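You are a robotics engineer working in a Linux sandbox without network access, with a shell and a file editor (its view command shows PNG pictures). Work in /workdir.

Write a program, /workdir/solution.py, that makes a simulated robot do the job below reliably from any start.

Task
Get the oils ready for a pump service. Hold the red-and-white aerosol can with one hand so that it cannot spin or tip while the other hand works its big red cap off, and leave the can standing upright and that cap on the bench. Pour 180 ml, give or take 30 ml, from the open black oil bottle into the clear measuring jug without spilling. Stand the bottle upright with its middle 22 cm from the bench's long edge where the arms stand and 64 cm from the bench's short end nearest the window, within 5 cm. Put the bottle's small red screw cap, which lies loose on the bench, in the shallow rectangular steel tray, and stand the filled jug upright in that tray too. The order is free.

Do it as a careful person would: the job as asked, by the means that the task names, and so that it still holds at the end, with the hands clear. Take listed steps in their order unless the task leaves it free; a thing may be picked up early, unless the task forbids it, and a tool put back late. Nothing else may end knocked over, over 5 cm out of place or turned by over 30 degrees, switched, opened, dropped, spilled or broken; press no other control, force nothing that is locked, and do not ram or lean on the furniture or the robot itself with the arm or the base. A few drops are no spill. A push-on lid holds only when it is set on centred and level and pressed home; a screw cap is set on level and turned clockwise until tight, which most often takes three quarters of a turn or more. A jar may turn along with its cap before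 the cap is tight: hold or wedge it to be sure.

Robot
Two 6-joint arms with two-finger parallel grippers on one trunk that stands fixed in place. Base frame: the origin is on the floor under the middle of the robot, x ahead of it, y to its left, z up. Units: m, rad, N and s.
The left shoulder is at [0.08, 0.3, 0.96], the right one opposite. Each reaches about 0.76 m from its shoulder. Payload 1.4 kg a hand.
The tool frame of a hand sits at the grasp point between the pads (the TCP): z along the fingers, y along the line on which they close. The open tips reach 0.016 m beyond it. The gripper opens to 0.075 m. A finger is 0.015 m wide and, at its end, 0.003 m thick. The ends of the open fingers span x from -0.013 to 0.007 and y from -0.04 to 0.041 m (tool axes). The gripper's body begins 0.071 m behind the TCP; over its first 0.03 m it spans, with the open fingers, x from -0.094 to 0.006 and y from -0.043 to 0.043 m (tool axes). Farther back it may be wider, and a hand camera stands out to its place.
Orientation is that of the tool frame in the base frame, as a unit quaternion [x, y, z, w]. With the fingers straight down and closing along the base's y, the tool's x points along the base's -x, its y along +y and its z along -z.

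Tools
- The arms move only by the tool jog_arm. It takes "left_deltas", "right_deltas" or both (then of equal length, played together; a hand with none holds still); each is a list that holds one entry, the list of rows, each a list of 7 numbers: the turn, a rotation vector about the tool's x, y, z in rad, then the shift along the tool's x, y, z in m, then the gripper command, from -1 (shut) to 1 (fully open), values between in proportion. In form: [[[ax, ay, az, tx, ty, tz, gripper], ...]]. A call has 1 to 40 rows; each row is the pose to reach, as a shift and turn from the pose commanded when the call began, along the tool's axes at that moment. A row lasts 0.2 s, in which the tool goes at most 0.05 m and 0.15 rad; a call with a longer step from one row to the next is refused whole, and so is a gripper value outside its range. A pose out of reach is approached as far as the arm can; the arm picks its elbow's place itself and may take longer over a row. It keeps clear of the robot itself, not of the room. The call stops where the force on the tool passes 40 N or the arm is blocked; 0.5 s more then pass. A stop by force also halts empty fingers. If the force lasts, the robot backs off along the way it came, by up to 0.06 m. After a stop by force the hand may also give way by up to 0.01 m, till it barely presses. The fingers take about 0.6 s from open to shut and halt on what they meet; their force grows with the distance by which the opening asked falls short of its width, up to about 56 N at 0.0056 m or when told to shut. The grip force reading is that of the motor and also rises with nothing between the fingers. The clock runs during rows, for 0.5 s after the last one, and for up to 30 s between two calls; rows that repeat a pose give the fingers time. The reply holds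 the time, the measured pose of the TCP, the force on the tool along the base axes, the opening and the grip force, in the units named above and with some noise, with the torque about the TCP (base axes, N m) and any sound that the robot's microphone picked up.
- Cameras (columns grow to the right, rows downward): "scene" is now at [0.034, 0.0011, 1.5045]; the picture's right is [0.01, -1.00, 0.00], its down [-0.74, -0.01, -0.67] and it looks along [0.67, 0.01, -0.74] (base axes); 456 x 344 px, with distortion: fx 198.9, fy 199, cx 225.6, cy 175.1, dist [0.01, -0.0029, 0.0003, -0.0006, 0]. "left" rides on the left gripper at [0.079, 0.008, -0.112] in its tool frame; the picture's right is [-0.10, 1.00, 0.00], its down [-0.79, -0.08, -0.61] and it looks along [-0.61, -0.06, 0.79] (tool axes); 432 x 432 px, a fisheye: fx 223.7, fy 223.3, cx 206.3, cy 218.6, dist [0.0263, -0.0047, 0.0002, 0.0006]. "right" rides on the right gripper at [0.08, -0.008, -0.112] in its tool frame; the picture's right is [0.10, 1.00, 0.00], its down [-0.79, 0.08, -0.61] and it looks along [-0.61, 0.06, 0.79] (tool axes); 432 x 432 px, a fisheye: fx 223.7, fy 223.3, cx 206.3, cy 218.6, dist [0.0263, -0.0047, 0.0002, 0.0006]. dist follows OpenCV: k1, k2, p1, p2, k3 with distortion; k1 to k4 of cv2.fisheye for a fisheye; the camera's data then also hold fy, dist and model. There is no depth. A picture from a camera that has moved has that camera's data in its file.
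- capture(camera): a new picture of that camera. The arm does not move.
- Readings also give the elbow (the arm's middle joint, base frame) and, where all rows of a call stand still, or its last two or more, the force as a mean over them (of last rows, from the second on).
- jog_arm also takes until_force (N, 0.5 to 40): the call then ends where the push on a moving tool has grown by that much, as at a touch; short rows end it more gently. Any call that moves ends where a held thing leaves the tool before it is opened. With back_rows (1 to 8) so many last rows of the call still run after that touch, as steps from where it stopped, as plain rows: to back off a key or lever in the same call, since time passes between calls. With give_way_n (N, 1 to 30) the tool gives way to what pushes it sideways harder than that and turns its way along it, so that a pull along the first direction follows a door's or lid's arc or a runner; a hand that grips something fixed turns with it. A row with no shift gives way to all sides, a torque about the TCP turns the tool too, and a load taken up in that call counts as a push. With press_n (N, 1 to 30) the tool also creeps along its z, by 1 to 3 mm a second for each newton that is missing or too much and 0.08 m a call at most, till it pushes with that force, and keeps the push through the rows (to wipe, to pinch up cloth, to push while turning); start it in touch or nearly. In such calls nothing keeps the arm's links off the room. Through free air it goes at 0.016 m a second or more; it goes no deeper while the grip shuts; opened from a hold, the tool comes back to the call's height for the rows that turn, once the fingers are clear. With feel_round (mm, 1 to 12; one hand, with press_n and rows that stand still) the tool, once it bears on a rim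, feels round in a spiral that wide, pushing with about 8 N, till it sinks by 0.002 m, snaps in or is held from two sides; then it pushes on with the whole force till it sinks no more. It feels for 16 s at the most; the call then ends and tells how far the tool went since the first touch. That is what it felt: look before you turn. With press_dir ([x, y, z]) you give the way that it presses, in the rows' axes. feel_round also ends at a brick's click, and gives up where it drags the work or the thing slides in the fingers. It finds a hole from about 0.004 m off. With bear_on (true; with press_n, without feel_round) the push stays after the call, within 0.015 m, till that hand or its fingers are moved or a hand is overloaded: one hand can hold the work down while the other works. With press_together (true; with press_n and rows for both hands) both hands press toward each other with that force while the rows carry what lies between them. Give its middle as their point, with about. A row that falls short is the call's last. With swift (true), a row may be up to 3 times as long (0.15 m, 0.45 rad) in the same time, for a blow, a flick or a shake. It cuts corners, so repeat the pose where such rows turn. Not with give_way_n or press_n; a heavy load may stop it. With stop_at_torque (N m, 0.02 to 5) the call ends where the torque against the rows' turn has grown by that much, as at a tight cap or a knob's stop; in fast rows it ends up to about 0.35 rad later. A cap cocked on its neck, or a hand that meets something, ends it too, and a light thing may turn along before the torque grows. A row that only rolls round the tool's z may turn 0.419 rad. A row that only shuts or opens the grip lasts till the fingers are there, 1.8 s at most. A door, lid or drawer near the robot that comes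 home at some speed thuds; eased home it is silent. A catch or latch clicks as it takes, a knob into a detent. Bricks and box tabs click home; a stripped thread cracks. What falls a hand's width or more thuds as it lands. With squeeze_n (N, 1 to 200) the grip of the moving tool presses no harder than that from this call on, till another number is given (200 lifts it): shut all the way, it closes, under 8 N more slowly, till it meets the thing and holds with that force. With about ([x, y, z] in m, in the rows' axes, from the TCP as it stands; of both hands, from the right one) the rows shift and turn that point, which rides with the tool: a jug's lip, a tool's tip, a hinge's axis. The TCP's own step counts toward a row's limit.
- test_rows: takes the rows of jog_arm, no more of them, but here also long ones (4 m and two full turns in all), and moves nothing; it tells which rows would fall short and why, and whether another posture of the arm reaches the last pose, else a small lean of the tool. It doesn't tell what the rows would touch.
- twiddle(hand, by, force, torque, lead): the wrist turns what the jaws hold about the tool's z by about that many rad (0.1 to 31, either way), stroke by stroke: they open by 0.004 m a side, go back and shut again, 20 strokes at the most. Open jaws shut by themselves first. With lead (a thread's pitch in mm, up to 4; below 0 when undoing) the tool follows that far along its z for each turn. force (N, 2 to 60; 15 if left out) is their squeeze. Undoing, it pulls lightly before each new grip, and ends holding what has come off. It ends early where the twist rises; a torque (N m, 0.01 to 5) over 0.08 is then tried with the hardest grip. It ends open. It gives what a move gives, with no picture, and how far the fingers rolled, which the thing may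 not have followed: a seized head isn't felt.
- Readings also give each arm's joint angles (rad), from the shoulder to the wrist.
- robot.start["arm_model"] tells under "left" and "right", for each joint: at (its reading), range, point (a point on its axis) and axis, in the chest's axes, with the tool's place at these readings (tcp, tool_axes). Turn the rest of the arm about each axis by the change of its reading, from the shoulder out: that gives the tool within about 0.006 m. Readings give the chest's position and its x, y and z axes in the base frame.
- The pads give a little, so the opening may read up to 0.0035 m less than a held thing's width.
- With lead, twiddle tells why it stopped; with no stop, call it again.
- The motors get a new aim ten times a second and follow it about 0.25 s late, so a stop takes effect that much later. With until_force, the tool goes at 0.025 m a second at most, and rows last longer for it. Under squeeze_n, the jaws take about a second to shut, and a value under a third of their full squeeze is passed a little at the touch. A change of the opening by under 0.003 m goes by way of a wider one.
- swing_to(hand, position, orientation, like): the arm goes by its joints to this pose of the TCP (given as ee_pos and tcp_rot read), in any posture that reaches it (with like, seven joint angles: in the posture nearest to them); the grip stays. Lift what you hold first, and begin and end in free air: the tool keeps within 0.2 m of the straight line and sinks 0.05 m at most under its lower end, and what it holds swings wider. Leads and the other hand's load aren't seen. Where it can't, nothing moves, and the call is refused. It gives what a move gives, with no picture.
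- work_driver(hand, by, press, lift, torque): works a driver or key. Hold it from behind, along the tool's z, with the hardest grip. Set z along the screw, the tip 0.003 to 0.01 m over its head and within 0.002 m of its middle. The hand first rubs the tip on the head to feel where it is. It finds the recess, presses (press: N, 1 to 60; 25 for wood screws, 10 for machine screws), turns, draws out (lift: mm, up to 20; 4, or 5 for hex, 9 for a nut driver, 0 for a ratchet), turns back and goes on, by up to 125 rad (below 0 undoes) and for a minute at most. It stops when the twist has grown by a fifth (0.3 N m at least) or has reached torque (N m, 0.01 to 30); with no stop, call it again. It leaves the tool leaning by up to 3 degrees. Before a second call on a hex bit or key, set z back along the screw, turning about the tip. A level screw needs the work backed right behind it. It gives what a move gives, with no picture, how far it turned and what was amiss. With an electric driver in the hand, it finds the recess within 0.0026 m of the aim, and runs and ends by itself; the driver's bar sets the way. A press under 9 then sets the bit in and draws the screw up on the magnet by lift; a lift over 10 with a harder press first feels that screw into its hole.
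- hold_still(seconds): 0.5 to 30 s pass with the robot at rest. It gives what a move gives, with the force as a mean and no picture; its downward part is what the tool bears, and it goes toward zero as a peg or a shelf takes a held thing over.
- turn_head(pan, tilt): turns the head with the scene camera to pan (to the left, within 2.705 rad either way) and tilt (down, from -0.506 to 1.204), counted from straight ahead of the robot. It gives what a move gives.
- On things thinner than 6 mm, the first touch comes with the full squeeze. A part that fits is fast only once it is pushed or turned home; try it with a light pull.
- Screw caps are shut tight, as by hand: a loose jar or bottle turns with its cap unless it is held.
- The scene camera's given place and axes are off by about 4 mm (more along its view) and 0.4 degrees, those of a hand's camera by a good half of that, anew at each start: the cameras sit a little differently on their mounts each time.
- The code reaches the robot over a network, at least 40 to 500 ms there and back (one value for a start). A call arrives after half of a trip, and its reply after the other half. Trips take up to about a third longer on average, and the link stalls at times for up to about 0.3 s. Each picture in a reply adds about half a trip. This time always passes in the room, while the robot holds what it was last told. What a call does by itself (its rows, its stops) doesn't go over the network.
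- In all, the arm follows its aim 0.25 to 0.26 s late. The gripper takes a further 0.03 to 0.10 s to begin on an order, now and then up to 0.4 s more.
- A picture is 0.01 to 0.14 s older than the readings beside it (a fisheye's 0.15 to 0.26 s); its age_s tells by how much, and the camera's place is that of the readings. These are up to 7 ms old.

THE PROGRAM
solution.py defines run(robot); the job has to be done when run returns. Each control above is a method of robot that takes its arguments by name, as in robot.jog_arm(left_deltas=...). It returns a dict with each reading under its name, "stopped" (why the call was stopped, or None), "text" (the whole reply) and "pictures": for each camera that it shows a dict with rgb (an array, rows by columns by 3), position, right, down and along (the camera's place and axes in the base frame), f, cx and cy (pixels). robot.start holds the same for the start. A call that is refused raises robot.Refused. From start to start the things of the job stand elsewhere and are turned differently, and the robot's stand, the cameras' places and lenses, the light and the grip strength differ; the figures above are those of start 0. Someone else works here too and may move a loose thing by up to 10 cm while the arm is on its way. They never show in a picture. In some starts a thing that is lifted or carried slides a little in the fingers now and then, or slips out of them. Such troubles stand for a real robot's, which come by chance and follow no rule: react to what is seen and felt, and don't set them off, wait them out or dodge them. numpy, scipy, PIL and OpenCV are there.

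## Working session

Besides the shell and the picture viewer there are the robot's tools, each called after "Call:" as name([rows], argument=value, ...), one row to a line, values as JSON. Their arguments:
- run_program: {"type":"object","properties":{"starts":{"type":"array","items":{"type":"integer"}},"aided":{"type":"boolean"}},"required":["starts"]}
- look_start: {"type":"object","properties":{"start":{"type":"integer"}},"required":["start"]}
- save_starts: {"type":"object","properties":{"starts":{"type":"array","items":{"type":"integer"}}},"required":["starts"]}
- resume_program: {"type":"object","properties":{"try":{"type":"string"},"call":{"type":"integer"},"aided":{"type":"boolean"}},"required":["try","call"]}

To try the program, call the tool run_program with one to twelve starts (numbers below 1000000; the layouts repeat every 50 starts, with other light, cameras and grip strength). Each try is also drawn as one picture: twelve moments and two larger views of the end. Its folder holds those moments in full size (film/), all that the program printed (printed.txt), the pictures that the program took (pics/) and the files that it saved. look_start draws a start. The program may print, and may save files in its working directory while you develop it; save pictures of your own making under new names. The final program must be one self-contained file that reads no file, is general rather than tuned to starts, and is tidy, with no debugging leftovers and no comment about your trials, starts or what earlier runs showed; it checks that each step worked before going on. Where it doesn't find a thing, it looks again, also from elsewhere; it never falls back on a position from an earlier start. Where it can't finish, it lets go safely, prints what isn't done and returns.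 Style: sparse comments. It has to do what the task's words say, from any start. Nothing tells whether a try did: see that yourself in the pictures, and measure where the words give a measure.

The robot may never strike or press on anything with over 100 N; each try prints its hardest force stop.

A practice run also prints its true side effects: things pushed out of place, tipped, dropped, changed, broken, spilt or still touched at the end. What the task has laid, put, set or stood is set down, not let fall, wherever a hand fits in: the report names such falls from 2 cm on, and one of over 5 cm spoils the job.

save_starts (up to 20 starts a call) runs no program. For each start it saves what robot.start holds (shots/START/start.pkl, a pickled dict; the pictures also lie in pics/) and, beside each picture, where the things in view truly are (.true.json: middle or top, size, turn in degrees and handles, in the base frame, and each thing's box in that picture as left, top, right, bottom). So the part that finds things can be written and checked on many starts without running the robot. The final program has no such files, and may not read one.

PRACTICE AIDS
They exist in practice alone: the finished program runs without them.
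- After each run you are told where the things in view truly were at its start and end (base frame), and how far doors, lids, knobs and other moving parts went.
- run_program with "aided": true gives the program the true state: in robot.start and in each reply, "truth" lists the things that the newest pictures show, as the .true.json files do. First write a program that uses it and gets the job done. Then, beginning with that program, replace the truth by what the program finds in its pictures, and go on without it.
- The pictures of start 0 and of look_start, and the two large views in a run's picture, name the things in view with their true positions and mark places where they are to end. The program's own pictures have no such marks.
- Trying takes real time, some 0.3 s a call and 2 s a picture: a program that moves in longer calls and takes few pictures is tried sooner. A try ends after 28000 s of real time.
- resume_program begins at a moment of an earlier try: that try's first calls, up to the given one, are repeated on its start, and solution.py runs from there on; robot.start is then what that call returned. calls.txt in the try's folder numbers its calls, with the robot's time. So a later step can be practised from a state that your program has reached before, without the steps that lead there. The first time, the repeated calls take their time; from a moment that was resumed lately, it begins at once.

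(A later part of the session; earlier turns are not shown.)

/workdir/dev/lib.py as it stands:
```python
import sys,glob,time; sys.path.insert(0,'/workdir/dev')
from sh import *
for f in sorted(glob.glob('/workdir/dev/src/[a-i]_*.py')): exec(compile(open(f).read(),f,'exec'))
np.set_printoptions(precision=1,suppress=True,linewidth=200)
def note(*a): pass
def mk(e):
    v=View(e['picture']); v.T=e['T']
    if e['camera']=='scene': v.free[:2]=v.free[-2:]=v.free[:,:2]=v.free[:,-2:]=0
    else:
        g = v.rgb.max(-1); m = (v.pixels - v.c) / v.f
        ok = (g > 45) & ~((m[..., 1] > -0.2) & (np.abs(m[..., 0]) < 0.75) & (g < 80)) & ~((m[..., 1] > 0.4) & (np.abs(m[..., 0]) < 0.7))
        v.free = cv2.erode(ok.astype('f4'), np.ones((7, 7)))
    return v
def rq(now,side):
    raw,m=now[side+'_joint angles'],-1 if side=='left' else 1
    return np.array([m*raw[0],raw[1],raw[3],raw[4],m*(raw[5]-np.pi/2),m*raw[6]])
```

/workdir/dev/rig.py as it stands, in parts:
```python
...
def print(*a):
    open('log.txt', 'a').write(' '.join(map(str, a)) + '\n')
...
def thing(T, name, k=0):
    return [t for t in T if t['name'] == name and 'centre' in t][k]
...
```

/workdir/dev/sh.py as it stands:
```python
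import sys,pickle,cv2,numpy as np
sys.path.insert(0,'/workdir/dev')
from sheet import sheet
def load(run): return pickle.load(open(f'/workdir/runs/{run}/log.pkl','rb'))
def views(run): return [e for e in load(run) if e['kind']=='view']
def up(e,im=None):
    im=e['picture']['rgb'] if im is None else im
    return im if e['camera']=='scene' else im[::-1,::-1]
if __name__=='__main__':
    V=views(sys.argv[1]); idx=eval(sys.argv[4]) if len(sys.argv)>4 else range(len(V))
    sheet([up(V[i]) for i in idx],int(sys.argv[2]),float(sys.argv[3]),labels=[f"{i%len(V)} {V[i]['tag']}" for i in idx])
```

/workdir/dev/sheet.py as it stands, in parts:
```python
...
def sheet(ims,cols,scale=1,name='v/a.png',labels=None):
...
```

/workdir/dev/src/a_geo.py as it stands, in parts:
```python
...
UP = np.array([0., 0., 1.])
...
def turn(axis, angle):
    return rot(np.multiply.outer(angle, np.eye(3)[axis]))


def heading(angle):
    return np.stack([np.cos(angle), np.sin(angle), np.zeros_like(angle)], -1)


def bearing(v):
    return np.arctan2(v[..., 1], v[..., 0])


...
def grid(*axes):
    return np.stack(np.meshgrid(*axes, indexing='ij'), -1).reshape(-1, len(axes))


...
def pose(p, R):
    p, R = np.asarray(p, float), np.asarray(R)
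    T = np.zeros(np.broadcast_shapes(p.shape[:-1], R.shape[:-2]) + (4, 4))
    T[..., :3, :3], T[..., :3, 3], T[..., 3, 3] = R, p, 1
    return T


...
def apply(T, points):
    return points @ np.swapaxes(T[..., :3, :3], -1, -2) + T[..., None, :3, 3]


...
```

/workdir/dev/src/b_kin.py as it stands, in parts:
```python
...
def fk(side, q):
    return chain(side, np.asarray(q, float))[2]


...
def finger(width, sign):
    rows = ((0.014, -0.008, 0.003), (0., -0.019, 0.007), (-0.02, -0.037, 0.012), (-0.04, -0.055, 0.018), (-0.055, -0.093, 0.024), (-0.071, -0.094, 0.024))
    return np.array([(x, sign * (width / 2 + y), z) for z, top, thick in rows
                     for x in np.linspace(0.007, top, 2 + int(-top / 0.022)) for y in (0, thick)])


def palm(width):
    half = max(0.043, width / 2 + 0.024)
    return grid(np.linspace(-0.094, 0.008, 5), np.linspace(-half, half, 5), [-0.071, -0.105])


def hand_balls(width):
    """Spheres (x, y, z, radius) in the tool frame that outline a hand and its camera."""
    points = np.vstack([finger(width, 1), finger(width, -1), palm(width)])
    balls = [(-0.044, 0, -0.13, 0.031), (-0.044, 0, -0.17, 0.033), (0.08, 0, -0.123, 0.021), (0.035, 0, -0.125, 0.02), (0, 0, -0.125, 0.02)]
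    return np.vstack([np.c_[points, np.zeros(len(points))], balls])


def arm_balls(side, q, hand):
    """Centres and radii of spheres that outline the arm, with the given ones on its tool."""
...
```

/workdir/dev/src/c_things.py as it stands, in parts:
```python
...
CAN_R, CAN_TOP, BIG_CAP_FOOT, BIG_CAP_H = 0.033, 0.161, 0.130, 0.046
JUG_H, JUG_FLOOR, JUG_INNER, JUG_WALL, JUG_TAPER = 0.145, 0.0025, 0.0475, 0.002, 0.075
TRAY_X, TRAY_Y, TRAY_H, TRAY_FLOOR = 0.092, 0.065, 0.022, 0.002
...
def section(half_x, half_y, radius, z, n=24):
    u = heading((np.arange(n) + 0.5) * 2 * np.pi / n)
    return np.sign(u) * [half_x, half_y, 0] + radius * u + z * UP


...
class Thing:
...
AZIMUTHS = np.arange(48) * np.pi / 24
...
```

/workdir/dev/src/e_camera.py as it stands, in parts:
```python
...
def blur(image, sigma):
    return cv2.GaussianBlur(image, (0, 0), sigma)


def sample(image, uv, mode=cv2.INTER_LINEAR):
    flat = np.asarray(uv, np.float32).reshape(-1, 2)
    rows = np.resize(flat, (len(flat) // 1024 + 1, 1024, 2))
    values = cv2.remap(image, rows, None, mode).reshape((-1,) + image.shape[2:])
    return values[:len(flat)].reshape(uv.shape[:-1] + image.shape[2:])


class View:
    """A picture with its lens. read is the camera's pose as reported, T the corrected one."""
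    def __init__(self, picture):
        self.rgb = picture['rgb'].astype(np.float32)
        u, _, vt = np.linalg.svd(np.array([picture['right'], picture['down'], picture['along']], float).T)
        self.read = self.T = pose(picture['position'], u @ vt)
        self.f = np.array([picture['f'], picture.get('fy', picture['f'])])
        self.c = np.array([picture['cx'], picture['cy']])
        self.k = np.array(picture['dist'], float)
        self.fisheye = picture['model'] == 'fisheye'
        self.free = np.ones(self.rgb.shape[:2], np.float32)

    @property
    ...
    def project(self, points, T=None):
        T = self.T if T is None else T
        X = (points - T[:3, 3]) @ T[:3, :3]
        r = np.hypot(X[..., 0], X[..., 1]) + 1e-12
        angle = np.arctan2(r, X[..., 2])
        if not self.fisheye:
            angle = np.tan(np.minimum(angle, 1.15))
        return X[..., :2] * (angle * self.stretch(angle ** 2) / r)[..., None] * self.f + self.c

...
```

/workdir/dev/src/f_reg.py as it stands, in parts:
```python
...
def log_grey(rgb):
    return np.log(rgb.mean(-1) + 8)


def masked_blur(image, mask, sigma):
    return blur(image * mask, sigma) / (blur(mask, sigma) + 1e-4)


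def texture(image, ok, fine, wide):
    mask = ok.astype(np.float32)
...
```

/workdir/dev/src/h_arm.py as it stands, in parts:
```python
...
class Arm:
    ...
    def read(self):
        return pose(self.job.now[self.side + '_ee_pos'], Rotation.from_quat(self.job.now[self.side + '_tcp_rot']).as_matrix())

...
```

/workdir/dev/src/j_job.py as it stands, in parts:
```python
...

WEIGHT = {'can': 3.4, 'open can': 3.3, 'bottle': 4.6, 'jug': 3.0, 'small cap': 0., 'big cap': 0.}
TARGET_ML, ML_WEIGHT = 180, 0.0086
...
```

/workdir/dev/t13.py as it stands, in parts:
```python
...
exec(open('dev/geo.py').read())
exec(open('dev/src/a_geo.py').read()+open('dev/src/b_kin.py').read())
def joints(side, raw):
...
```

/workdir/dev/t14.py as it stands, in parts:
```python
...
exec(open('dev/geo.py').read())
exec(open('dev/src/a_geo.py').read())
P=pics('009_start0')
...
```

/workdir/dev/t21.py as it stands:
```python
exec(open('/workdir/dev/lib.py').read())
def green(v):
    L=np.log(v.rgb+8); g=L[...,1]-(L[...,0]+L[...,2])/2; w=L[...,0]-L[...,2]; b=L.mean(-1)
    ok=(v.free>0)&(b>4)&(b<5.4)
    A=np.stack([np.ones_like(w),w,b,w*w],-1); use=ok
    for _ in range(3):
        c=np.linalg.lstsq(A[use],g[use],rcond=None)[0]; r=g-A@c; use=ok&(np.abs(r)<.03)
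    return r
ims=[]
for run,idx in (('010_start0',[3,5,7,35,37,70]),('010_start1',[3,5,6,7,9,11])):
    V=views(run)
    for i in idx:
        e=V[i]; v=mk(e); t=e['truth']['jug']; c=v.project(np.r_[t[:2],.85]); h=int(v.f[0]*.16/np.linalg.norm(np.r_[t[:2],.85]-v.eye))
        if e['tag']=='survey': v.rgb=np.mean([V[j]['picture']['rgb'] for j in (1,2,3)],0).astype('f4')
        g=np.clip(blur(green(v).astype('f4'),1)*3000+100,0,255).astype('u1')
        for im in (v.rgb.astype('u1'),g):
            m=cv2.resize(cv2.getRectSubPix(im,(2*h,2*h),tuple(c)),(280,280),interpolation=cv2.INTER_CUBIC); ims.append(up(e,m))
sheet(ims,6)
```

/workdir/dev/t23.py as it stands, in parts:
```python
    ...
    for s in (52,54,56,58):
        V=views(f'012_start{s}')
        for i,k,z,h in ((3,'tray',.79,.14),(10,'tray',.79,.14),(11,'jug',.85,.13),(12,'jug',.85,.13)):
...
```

View /workdir/v/a.png

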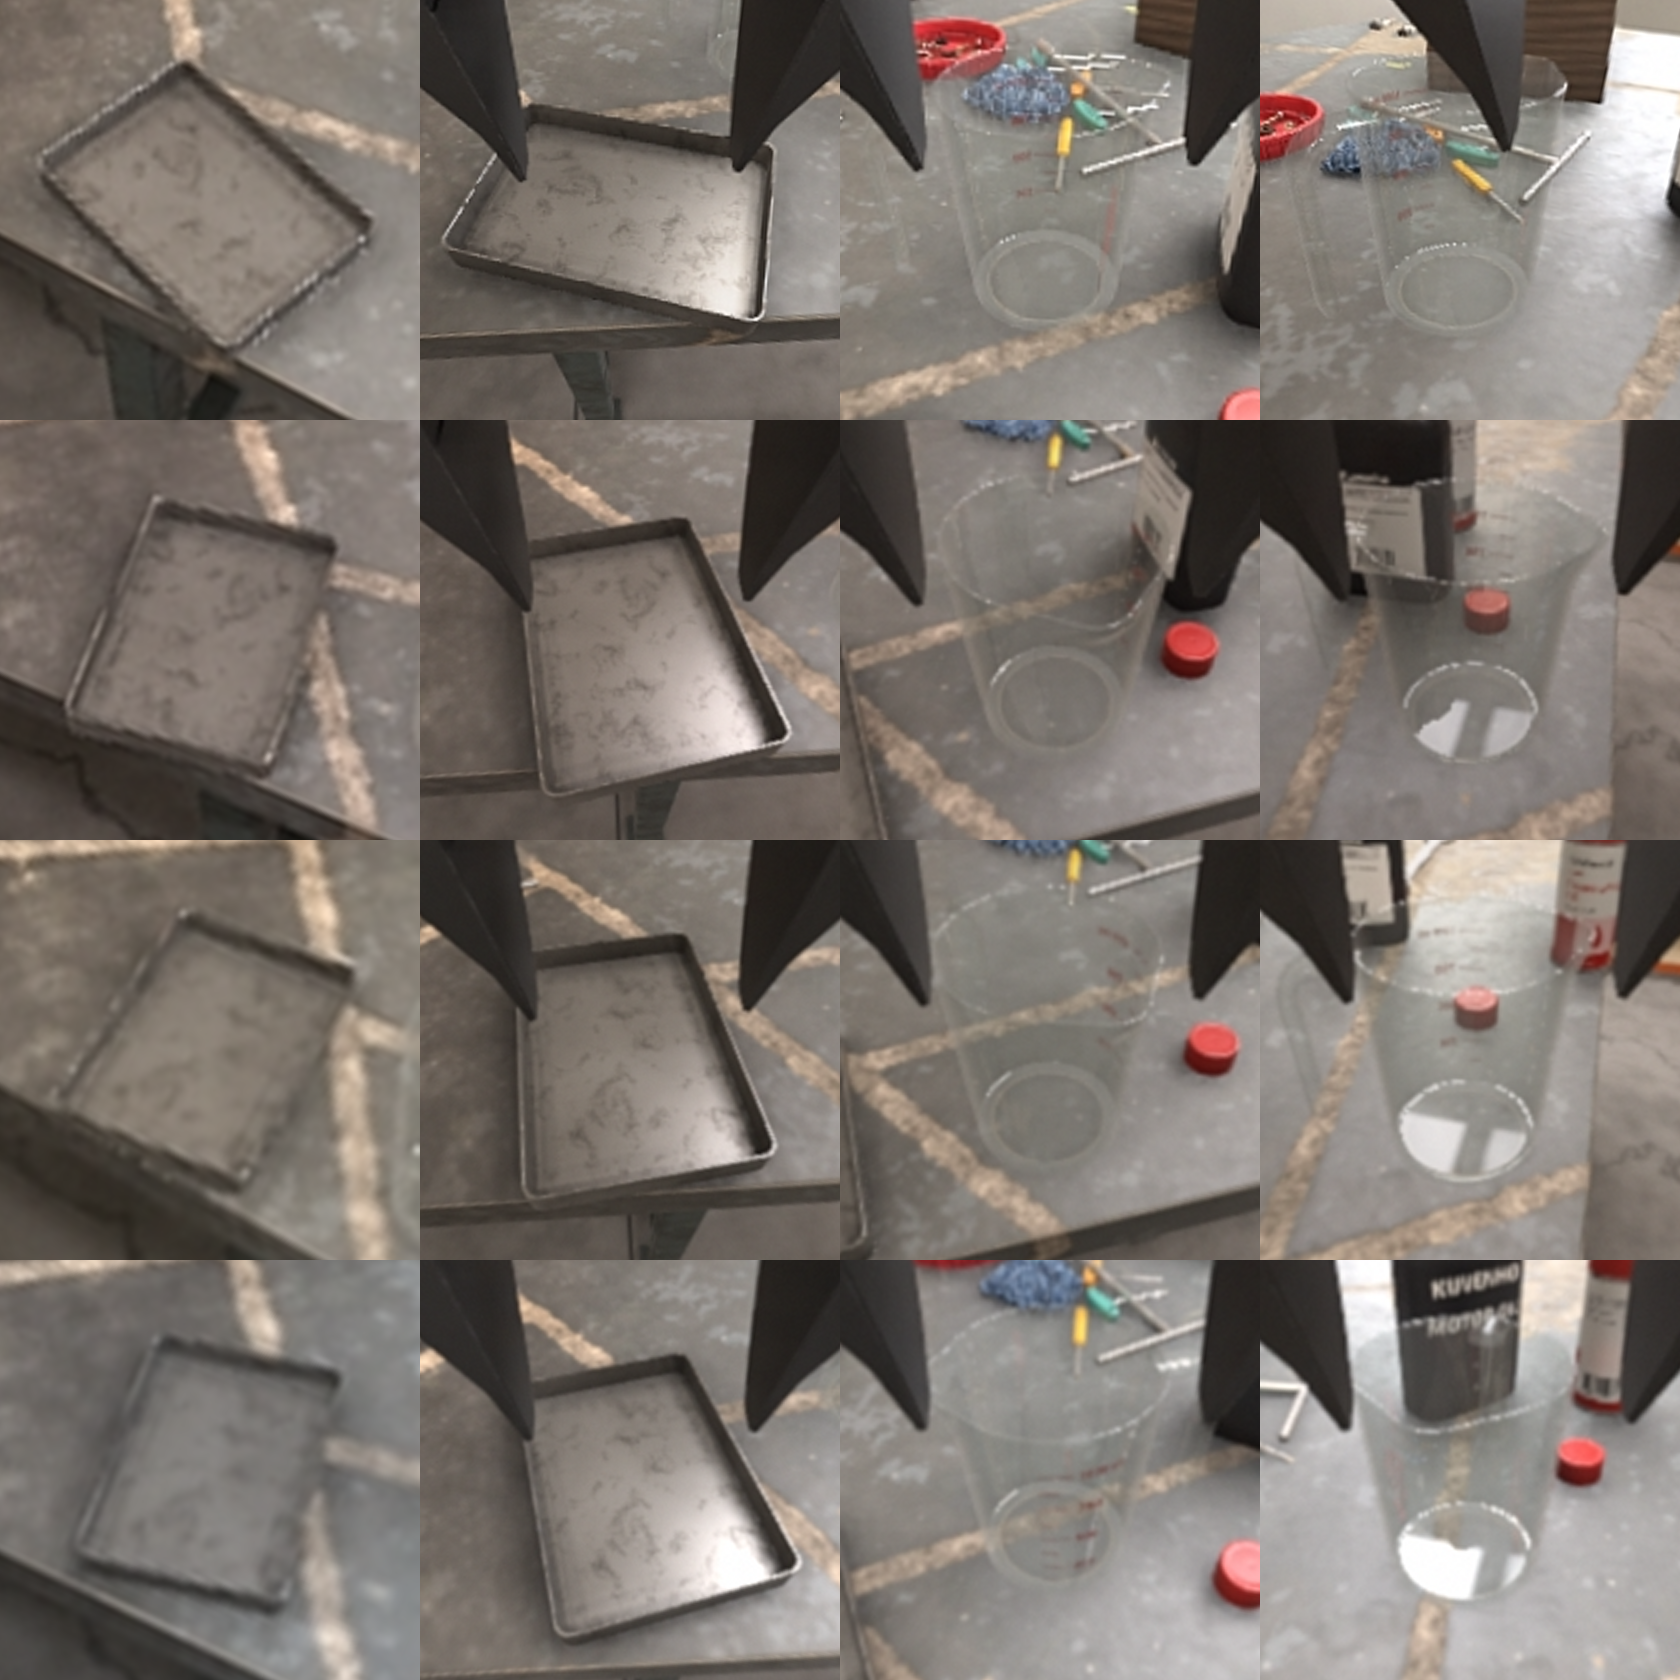

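```bash
cd /workdir && cat > dev/t24.py <<'E'
exec(open('/workdir/dev/lib.py').read())
src=open('dev/t21.py').read(); exec(src[src.index('def green'):src.index('ims=[]')])
D=[]
for s in range(52,64):
    V=views(f'012_start{s}')
    for i in (5,6,11,12,13):
        e=V[i]
        if 'jug' not in e['seen']: continue
        v=mk(e); t=e['seen']['jug']; g=log_grey(v.rgb); gr=green(v).astype('f4'); red=np.log(v.rgb[...,0]+8)-np.log(v.rgb[...,1]+8)
        D.append(dict(v=v,c=np.r_[t[:2],.78],yaw=t[3],hp=np.clip(blur(g,.6)-blur(g,3),-.04,.04),gr=gr,red=np.clip(blur(red,.6)-blur(red,4),-.05,.05),d=np.zeros(3)))
a=np.arange(-.075,.075,.001); G=grid(a,a,[0]).reshape(150,150,3)
def plane(d,z,ch='hp',turnto=None,G=G):
    v=d['v']; R=turn(2,bearing(d['c']-v.eye) if turnto is None else turnto); uv=v.project(d['c']+d['d']+G@R.T+z*UP); return sample(d[ch],uv)*sample(v.free,uv)
for it in range(4):
    A=np.mean([plane(d,.003) for d in D],0); B=np.mean([plane(d,.145) for d in D],0)
    for d in D:
        d['d']=np.zeros(3); m=cv2.matchTemplate(plane(d,.003),A[10:-10,10:-10],cv2.TM_CCORR)+cv2.matchTemplate(plane(d,.145),B[10:-10,10:-10],cv2.TM_CCORR)
        i,j=np.unravel_index(m.argmax(),m.shape); d['d']=turn(2,bearing(d['c']-d['v'].eye))@np.array([i-10,j-10,0])*.001
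print(np.std([d['d'] for d in D],0)*1e3,len(D))
r=np.hypot(G[...,0],G[...,1])
for n,M in (('base',A),('rim',B)): print(n,[(k,round(1e3*float(M[np.abs(r-k*.001)<.0005].mean()),1)) for k in range(33,68)])
a2=np.arange(-.12,.12,.001); G2=grid(a2,a2,[0]).reshape(240,240,3)
C=np.mean([plane(d,.145,turnto=d['yaw'],G=G2) for d in D],0)
th=np.radians(np.arange(-180,180,1.)); hs=np.arange(.15,-.005,-.001)
def wall(d,ch):
    v=d['v']; P=d['c']+d['d']+(.0485+.075*hs[:,None,None])*heading(d['yaw']+th)+hs[:,None,None]*UP; uv=v.project(P); return sample(d[ch],uv)*sample(v.free,uv)
W=np.mean([wall(d,'red') for d in D],0); W2=np.mean([wall(d,'hp') for d in D],0)
xs=np.arange(.03,.13,.001); side=[d for d in D if abs(np.sin(bearing(d['c']-d['v'].eye)-d['yaw']))>.6]
def hand(d,ch):
    v=d['v']; P=d['c']+d['d']+xs[None,:,None]*heading(d['yaw'])+hs[:,None,None]*UP; uv=v.project(P); x=np.clip(sample(d[ch],uv),-.04,.04); return x*sample(v.free,uv)
H=np.mean([hand(d,'hp') for d in side],0); H2=np.mean([hand(d,'gr') for d in side],0)
f=lambda M,k=8000:np.clip(M*k+128,0,255).astype('u1')
top=np.hstack([cv2.resize(f(M),(360,360)) for M in (A[::-1,::-1],B[::-1,::-1],C[::-1,::-1])]+[cv2.resize(f(M),(180,360)) for M in (H,H2)])
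bot=np.hstack([cv2.resize(f(M),None,fx=2,fy=2) for M in (W,W2)])
cv2.imwrite('v/a.png',np.vstack([top,bot]))
sub=W[:,60:130]; print('h',[(round(h*1e3),round(1e3*float(x),1)) for h,x in zip(hs,sub[:,15:50].mean(1)) if x>.002])
for h in (.035,.065,.093,.119): print(h,np.round(1e3*W[np.abs(hs-h)<.002].mean(0)[60:130:2]).astype(int))
E
python dev/t24.py
```

```text
[6.3 3.1 0. ] 60
base [(33, -12.7), (34, -15.8), (35, -17.8), (36, -17.3), (37, -13.4), (38, -5.0), (39, 5.8), (40, 14.0), (41, 16.9), (42, 16.0), (43, 14.5), (44, 13.7), (45, 13.5), (46, 13.3), (47, 12.7), (48, 10.3), (49, 5.5), (50, -0.6), (51, -7.5), (52, -12.7), (53, -15.2), (54, -15.6), (55, -14.8), (56, -13.2), (57, -11.4), (58, -9.4), (59, -7.5), (60, -5.7), (61, -4.0), (62, -2.8), (63, -1.6), (64, -0.8), (65, -0.6), (66, -0.2), (67, -0.2)]
rim [(33, 2.4), (34, 2.3), (35, 1.9), (36, 1.8), (37, 1.8), (38, 1.8), (39, 1.9), (40, 2.0), (41, 2.1), (42, 2.0), (43, 2.1), (44, 1.9), (45, 1.8), (46, 1.5), (47, 1.2), (48, 0.6), (49, -0.1), (50, -0.6), (51, -1.3), (52, -1.2), (53, -0.7), (54, 0.6), (55, 2.5), (56, 4.5), (57, 5.5), (58, 5.2), (59, 4.4), (60, 3.8), (61, 3.5), (62, 3.1), (63, 3.0), (64, 2.8), (65, 2.5), (66, 2.4), (67, 2.5)]
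h [(128, 5.0), (127, 10.3), (126, 14.3), (125, 16.6), (124, 16.9), (123, 14.8), (122, 10.5), (121, 5.1), (101, 5.9), (100, 9.8), (99, 12.8), (98, 14.2), (97, 13.8), (96, 11.5), (95, 8.2), (94, 4.4), (74, 5.4), (73, 9.1), (72, 12.1), (71, 13.8), (70, 14.1), (69, 13.5), (68, 11.9), (67, 9.0), (66, 5.4), (45, 3.4), (44, 6.7), (43, 9.9), (42, 12.6), (41, 14.3), (40, 14.8), (39, 14.2), (38, 12.6), (37, 10.1), (36, 7.2), (35, 4.4), (34, 2.0)]
0.035 [-3 -3 -4 -4 -4 -2 -2  0  0  0  0  0  0  2  6 11 15 16 17 17 14 10  4 -2 -5 -5 -4 -3 -2 -2 -1 -1 -1 -2 -1]
0.065 [-3 -3 -2 -3 -4 -3 -1  0  1  2  1  1  2  3  6 11 13 13 12 11  8  4 -3 -7 -9 -7 -6 -5 -4 -4 -4 -4 -4 -4 -3]
0.093 [ 0 -2 -4 -4 -5 -4 -4 -3 -2 -2 -1 -1  0  0  3  7 10 13 15 14 11  4 -3 -7 -7 -5 -4 -2 -1  0  1  1  1  1  1]
0.119 [ 0  0 -3 -5 -5 -5 -5 -4 -3 -4 -5 -6 -6 -5 -4 -2  1  2  2  2  1  1  1  1  1  0 -2 -5 -7 -6 -5 -4 -3 -2 -1]
```

View /workdir/v/a.png

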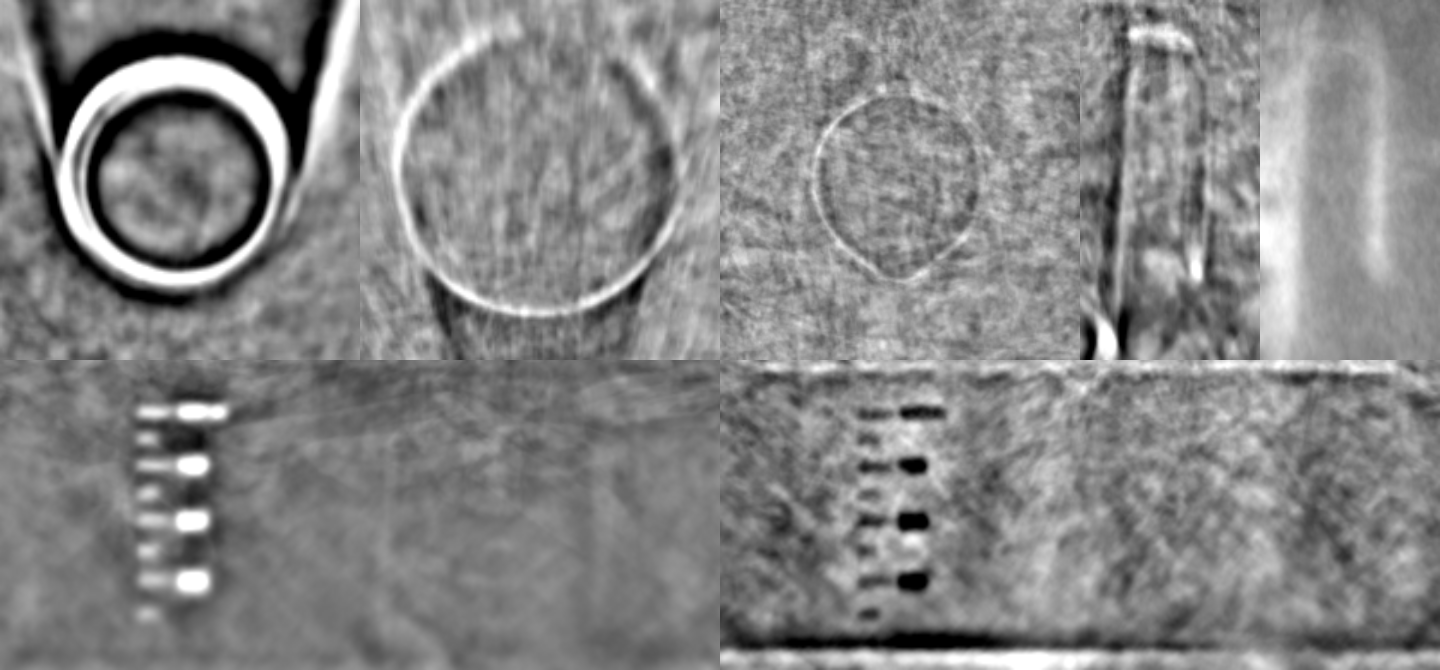

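```bash
cd /workdir && git init -q 2>/dev/null; cp -r dev/src dev/src_aided; cat > dev/src/f_see.py <<'E'


# ---------------------------------------------------------------- recognising things by their outlines

def redness(view):
    r, g, b = np.moveaxis(np.log(view.rgb + 8), -1, 0)
    return np.clip((r - g - 0.6 * np.abs(g - b) - 0.15) / 0.6, 0, 1)


def darkness(view):
    return np.clip((4.9 - np.log(view.rgb.max(-1) + 8)) / 1.1, 0, 1)


def brightness(view):
    return np.log(view.rgb.mean(-1) + 8)


def pinkness(view):
    return -greenness(view)


def greenness(view):
    """The green tint that is left once the picture's colour cast is taken out."""
    r, g, b = np.moveaxis(np.log(view.rgb + 8), -1, 0)
    green, terms = g - (r + b) / 2, np.stack([np.ones_like(g), r - b, (r - b) ** 2, g], -1)
    use = lit = (view.free > 0) & (g > 4) & (g < 5.4)
    for _ in range(3):
        left = green - terms @ np.linalg.lstsq(terms[use], green[use], rcond=None)[0]
        use = lit & (np.abs(left) < 0.03)
    return np.clip(left, -0.06, 0.06)


def oiliness(view):
    r, g, b = np.moveaxis(np.log(view.rgb + 8), -1, 0)
    yellow = g - b - 1.3 * np.abs(r - g - 0.3 * (g - b))
    return np.clip((yellow - np.median(yellow[view.free > 0])) / 0.5, 0, 1)


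@dataclass
class Cue:
    """Short pieces of line on a thing along which a channel of the picture steps (an outline) or stands out (a stripe)."""
    channel: object
    contrast: float
    weight: float
    points: np.ndarray
    steps: np.ndarray
    breadth: np.ndarray
    faces: np.ndarray = None


def pieces(starts, edges, step=0.012):
    counts = np.ceil(np.linalg.norm(edges, axis=1) / step).astype(int)
    k = np.repeat(np.arange(len(edges)), counts)
    part = np.concatenate([np.arange(n) + 0.5 for n in counts])
    steps = edges[k] / counts[k, None]
    return k, starts[k] + part[:, None] * steps, steps


def outline(channel, contrast, weight, sections):
    """The outline of a solid made of stacked sections: its edges between a face toward the eye and one away."""
    rings = np.array([section(*s) for s in sections])
    along, up = np.roll(rings, -1, 1) - rings, np.diff(rings, axis=0)
    sides = np.cross(along[:-1] + along[1:], up + np.roll(up, -1, 1))
    sides /= np.linalg.norm(sides, axis=-1, keepdims=True)
    faces = np.concatenate([0 * sides[:1] - UP, sides, 0 * sides[:1] + UP])
    starts, edges, one, other = (np.concatenate(parts).reshape(-1, 3) for parts in (
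        (rings, rings[:-1]), (along, up), (faces[:-1], sides), (faces[1:], np.roll(sides, 1, 1))))
    k, points, steps = pieces(starts, edges)
    return Cue(channel, contrast, weight, points, steps, 1e-6 * (one + other)[k], np.array([one[k], other[k]]))


def stripe(channel, contrast, weight, curves, outward=0., upward=0.):
    curves = np.asarray(curves)
    _, points, steps = pieces(curves[:, :-1].reshape(-1, 3), np.diff(curves, axis=1).reshape(-1, 3))
    return Cue(channel, contrast, weight, points, steps, outward * heading(bearing(points)) + upward * UP)


def loop(*shape):
    ring = section(*shape)
    return [np.vstack([ring, ring[:1]])]


def round_sections(*radii_and_heights):
    return [(0, 0, r, z) for r, z in radii_and_heights]


def oil_sections(depth):
    return round_sections((JUG_INNER, JUG_FLOOR), (JUG_INNER + JUG_TAPER * depth, JUG_FLOOR + depth))


def cap_cue(foot):
    return outline(redness, 1, 1, round_sections((CAN_R, foot), (CAN_R, foot + 0.04), (CAN_R - 0.005, foot + BIG_CAP_H)))


MARKS = [(JUG_INNER + JUG_TAPER * z) * heading(np.linspace(-1.62, -1.32, 5)) + z * UP for z in (0.038, 0.068, 0.096, 0.122)]
JUG_CUES = [stripe(brightness, 0.06, 0.35, loop(0, 0, 0.044, 0.003, 40), outward=0.004),
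            stripe(brightness, 0.04, 0.25, loop(0, 0, 0.058, JUG_H, 48)),
            outline(greenness, 0.015, 0.2, round_sections((0.049, 0), (0.06, JUG_H))),
            stripe(pinkness, 0.02, 0.15, MARKS, upward=0.002),
            stripe(greenness, 0.015, 0.05, [[(0.093, 0, 0.04), (0.091, 0, 0.125)]], outward=0.004)]
CUES = {
    'can': [cap_cue(BIG_CAP_FOOT)],
    'big cap': [cap_cue(0)],
    'small cap': [outline(redness, 1, 1, round_sections((0.02, 0), (0.02, 0.02), (0.018, 0.022)))],
    'bottle': [outline(darkness, 0.7, 1, [(0.044, 0.015, 0.01, 0), (0.046, 0.017, 0.012, 0.008), (0.046, 0.017, 0.012, 0.158), (0.022, 0.008, 0.012, 0.188), (0, 0, 0.016, 0.198), (0, 0, 0.016, 0.213)])],
    'jug': JUG_CUES,
    'tray': [stripe(brightness, -0.25, 0.7, loop(TRAY_X - 0.007, TRAY_Y - 0.007, 0.008, 0.011), upward=0.009),
             stripe(brightness, 0.2, 0.3, loop(TRAY_X - 0.007, TRAY_Y - 0.007, 0.008, TRAY_H))],
}


class Sight:
    """A view with the parts left out that other things may cover."""

    def __init__(self, view, covers=()):
        self.view, self.free, self.maps = view, view.without(covers), {}

    def channel(self, function, sigma):
        if (function, sigma) not in self.maps:
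            image = masked_blur(function(self.view).astype(np.float32), self.free, sigma)
            self.maps[function, sigma] = np.where(self.free > 0, image, np.nan)
        return self.maps[function, sigma]

    def evidence(self, cue, frames, spread):
        """For each frame, the share of the cue that is borne out, and the share that is in view."""
        view, local = self.view, (np.linalg.inv(frames) @ self.view.T).astype(np.float32)
        eyes = local[:, :3, 3]
        chosen = np.ones((len(frames), len(cue.points)), bool)
        if cue.faces is not None:
            chosen = np.not_equal(*(eyes @ face.T > (face * cue.points).sum(1) for face in cue.faces))
        i, k = np.nonzero(chosen)
        ray = cue.points.astype(np.float32)[k] - eyes[i]
        across = np.cross(cue.steps.astype(np.float32)[k], ray)
        size, distance = np.sqrt(dot(across, across)) + 1e-12, np.sqrt(dot(ray, ray))
        pixels = max(1., round(2 * spread * view.f[0] / np.linalg.norm(eyes, axis=1).mean()) / 2)
        lean = dot(across, cue.breadth.astype(np.float32)[k]) / size
        reach = np.abs(lean) + distance * (pixels * (1 if cue.faces is not None else 2) / view.f[0])
        across *= (np.copysign(reach, lean) / size)[:, None]
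        ray, across = (np.einsum('nj,nji->ni', v, local[i, :3, :3]) for v in (ray, across))
        image = self.channel(cue.channel, 0.7 * pixels)
        inner, outer = (sample(image, view.lens(ray + sign * across)) for sign in (-1, 1))
        response = inner - outer if cue.faces is not None else sample(image, view.lens(ray)) - (inner + outer) / 2
        length, seen = size / distance ** 2, np.isfinite(response)
        total = np.bincount(i, length, len(frames)) + 1e-9
        return np.array([np.bincount(i[seen], share, len(frames)) / total for share in (length[seen] * np.tanh(response[seen] / cue.contrast), length[seen])])


def match(cues, sights, frames, spread):
    """How well things at these frames fit the pictures, and how much of them is in view."""
    parts = np.array_split(frames, 1 + len(frames) // 1500)
    return np.hstack([sum(cue.weight * sight.evidence(cue, part, spread) for cue in cues for sight in sights) for part in parts]) / len(sights)


def climb(merit, start, sigma, spread):
    """Cross-entropy search, which sharpens the pictures as it closes in."""
    rng, x, scatter = np.random.default_rng(0), np.array(start, float), np.diag(np.square(sigma))
    for sharp in np.geomspace(spread, 0.0007, 8).tolist() + [0.0007] * 3:
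        trials = rng.multivariate_normal(x, scatter, 100)
        best = trials[np.argsort(-merit(trials, sharp))[:12]]
        scatter, x = 0.25 * scatter + 0.75 * (best - x).T @ (best - x) / 12, best.mean(0)
    return x


def standing(x):
    return pose(x[..., :3], turn(2, x[..., 3]))


@dataclass
class Find:
    thing: Thing
    score: float
    share: float

    @property
    def quality(self):
        return self.score / max(self.share, 0.4)


def refine(thing, sights, spread=0.004, lift=0.):
    """The best fit near a thing's place; lift is how far its height may be off."""
    cues, start = CUES[thing.kind], np.r_[thing.at, thing.yaw]

    def merit(x, sharp):
        return match(cues, sights, standing(x), sharp)[0] - 0.004 * ((x[:, 2] - start[2]) / (lift + 1e-6)) ** 2

    x = climb(merit, start, [spread, spread, lift, 25 * spread * (thing.kind in YAWS)], spread)
    return Find(Thing(thing.kind, x[:3], x[3]), *match(cues, sights, standing(x[None]), 0.001)[:, 0])


YAWS = {'bottle': AZIMUTHS[:24:4], 'tray': AZIMUTHS[:24:2], 'jug': AZIMUTHS}


def search(kind, sights, places, spread, count=3):
    """The best fits of a kind of thing among places on the bench, best first."""
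    cues, finds = CUES[kind], []
    yaws = YAWS[kind] if kind in ('bottle', 'tray') else [0.]
    trials = np.c_[np.repeat(places, len(yaws), 0), np.tile(yaws, len(places))]
    score = match(cues[:3] if kind == 'jug' else cues[:1], sights, standing(trials), spread)[0]
    for _ in range(count):
        x = trials[score.argmax()]
        score[np.linalg.norm(trials[:, :3] - x[:3], axis=1) < 0.025] = -1
        if kind == 'jug':
            x[:3] = climb(lambda t, sharp: match(cues[:3], sights, standing(t), sharp)[0], x, [spread, spread, 0, 0], spread)[:3]
            x[3] = AZIMUTHS[match(cues[3:], sights, pose(x[:3], turn(2, AZIMUTHS)), 0.002)[0].argmax()]
        finds.append(refine(Thing(kind, x[:3], x[3]), sights, 0.002 if kind == 'jug' else spread))
    return sorted(finds, key=lambda find: -find.score)
E
python - <<'E'
p='dev/src/a_geo.py'; s=open(p).read()
s=s.replace("def heading(angle):","def dot(a, b):\n    return np.einsum('...i,...i', a, b)\n\n\ndef heading(angle):"); open(p,'w').write(s)
p='dev/src/e_camera.py'; s=open(p).read()
s=s.replace("values = cv2.remap(image, rows, None, mode)","values = cv2.remap(image, rows, None, mode, borderMode=cv2.BORDER_REPLICATE)")
s=s.replace('''def sample(''','''def masked_blur(image, mask, sigma):
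    return blur(image * mask, sigma) / (blur(mask, sigma) + 1e-4)


def sample(''')
s=s.replace("self.f = np.array([picture['f'], picture.get('fy', picture['f'])])","self.f = np.float32([picture['f'], picture.get('fy', picture['f'])])").replace("self.c = np.array([picture['cx'], picture['cy']])","self.c = np.float32([picture['cx'], picture['cy']])").replace("self.k = np.array(picture['dist'], float)","self.k = np.float32(picture['dist'])")
s=s.replace("        self.free = np.ones(self.rgb.shape[:2], np.float32)\n","""        lit = np.ones(self.rgb.shape[:2], bool)
        self.free = lit.astype(np.float32)
        if self.fisheye:
            lit = np.linalg.norm(self.pixels - self.c, axis=-1) < 1.07 * self.f[0]
        self.free = np.pad(lit[2:-2, 2:-2], 2).astype(np.float32)
""")
s=s.replace('''        T = self.T if T is None else T
        X = (points - T[:3, 3]) @ T[:3, :3]
''','''        T = self.T if T is None else T
        return self.lens((points - T[:3, 3]) @ T[:3, :3])

    def lens(self, X):
''')
s+='''
    def without(self, solids):
        """The free part of the picture, less what these convex clouds of points cover."""
        free = self.free.copy()
        for points in solids:
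            local = (points - self.eye) @ self.T[:3, :3]
            local = local[local[:, 2] > 0.01]
            if len(local) > 2:
                hull = cv2.convexHull(np.float32(local[:, :2] / local[:, 2:]))[:, 0]
                rim = np.linspace(hull, np.roll(hull, -1, 0), 8, axis=1).reshape(-1, 2)
                corners = np.rint(self.lens(np.c_[rim, np.ones(len(rim))])).astype(np.int32)
                cv2.fillPoly(free, [corners], 0)
                cv2.polylines(free, [corners], True, 0, 9 if self.fisheye else 4)
        return free
'''
open(p,'w').write(s)
p='dev/src/f_reg.py'; s=open(p).read()
s=s.replace('''def masked_blur(image, mask, sigma):
    return blur(image * mask, sigma) / (blur(mask, sigma) + 1e-4)


''',''); open(p,'w').write(s)
p='dev/src/b_kin.py'; s=open(p).read()
s+='''

def hand_solids(width):
    """Convex parts of a hand, in the tool frame, as its own camera sees them."""
    body = grid([-0.15, -0.01], [-0.035, 0.035], [-0.1, -0.2])
    return [finger(width, 1), finger(width, -1), palm(width), body]


def arm_solids(side, q, width):
    centres, radii = arm_balls(side, q, hand_balls(width)[-5:])
    corners = grid(*[[-1, 0, 1]] * 3)[np.arange(27) != 13]
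    corners = 1.15 * corners / np.linalg.norm(corners, axis=1, keepdims=True)
    return list(centres[:, None] + radii[:, None, None] * corners) + [apply(fk(side, q), part) for part in hand_solids(width)[:3]]
'''
open(p,'w').write(s)
p='dev/lib.py'; s=open(p).read()
a=s.index('def mk(e)'); b=s.index('def rq')
s=s[:a]+'''def mk(e,T=None):
    v=View(e['picture']); v.T=e['T'] if T is None else T; solids=[]
    for s,a in e['arms'].items():
        if s==e['camera']:
            tool=pose(e['now'][s+'_ee_pos'],Rotation.from_quat(e['now'][s+'_tcp_rot']).as_matrix())
            solids+=[apply(v.T@np.linalg.inv(v.read)@tool,part) for part in hand_solids(a['width'])]
        else: solids+=arm_solids(s,a['q'],a['width'])
    v.free=v.without(solids)
    return v
'''+s[b:]
open(p,'w').write(s)
E
cat > dev/t25.py <<'E'
exec(open('/workdir/dev/lib.py').read())
V=views('010_start0'); ims=[]
for i in (4,8,13,18,31,35,61,64,72,74,76,16):
    v=mk(V[i]); im=v.rgb.astype('u1').copy(); m=v.free.astype('u1'); im[m!=cv2.erode(m,np.ones((3,3)))]=(0,255,0); ims.append(up(V[i],im))
sheet(ims,4,.95)
E
python dev/t25.py
```

```text
(no output)
```

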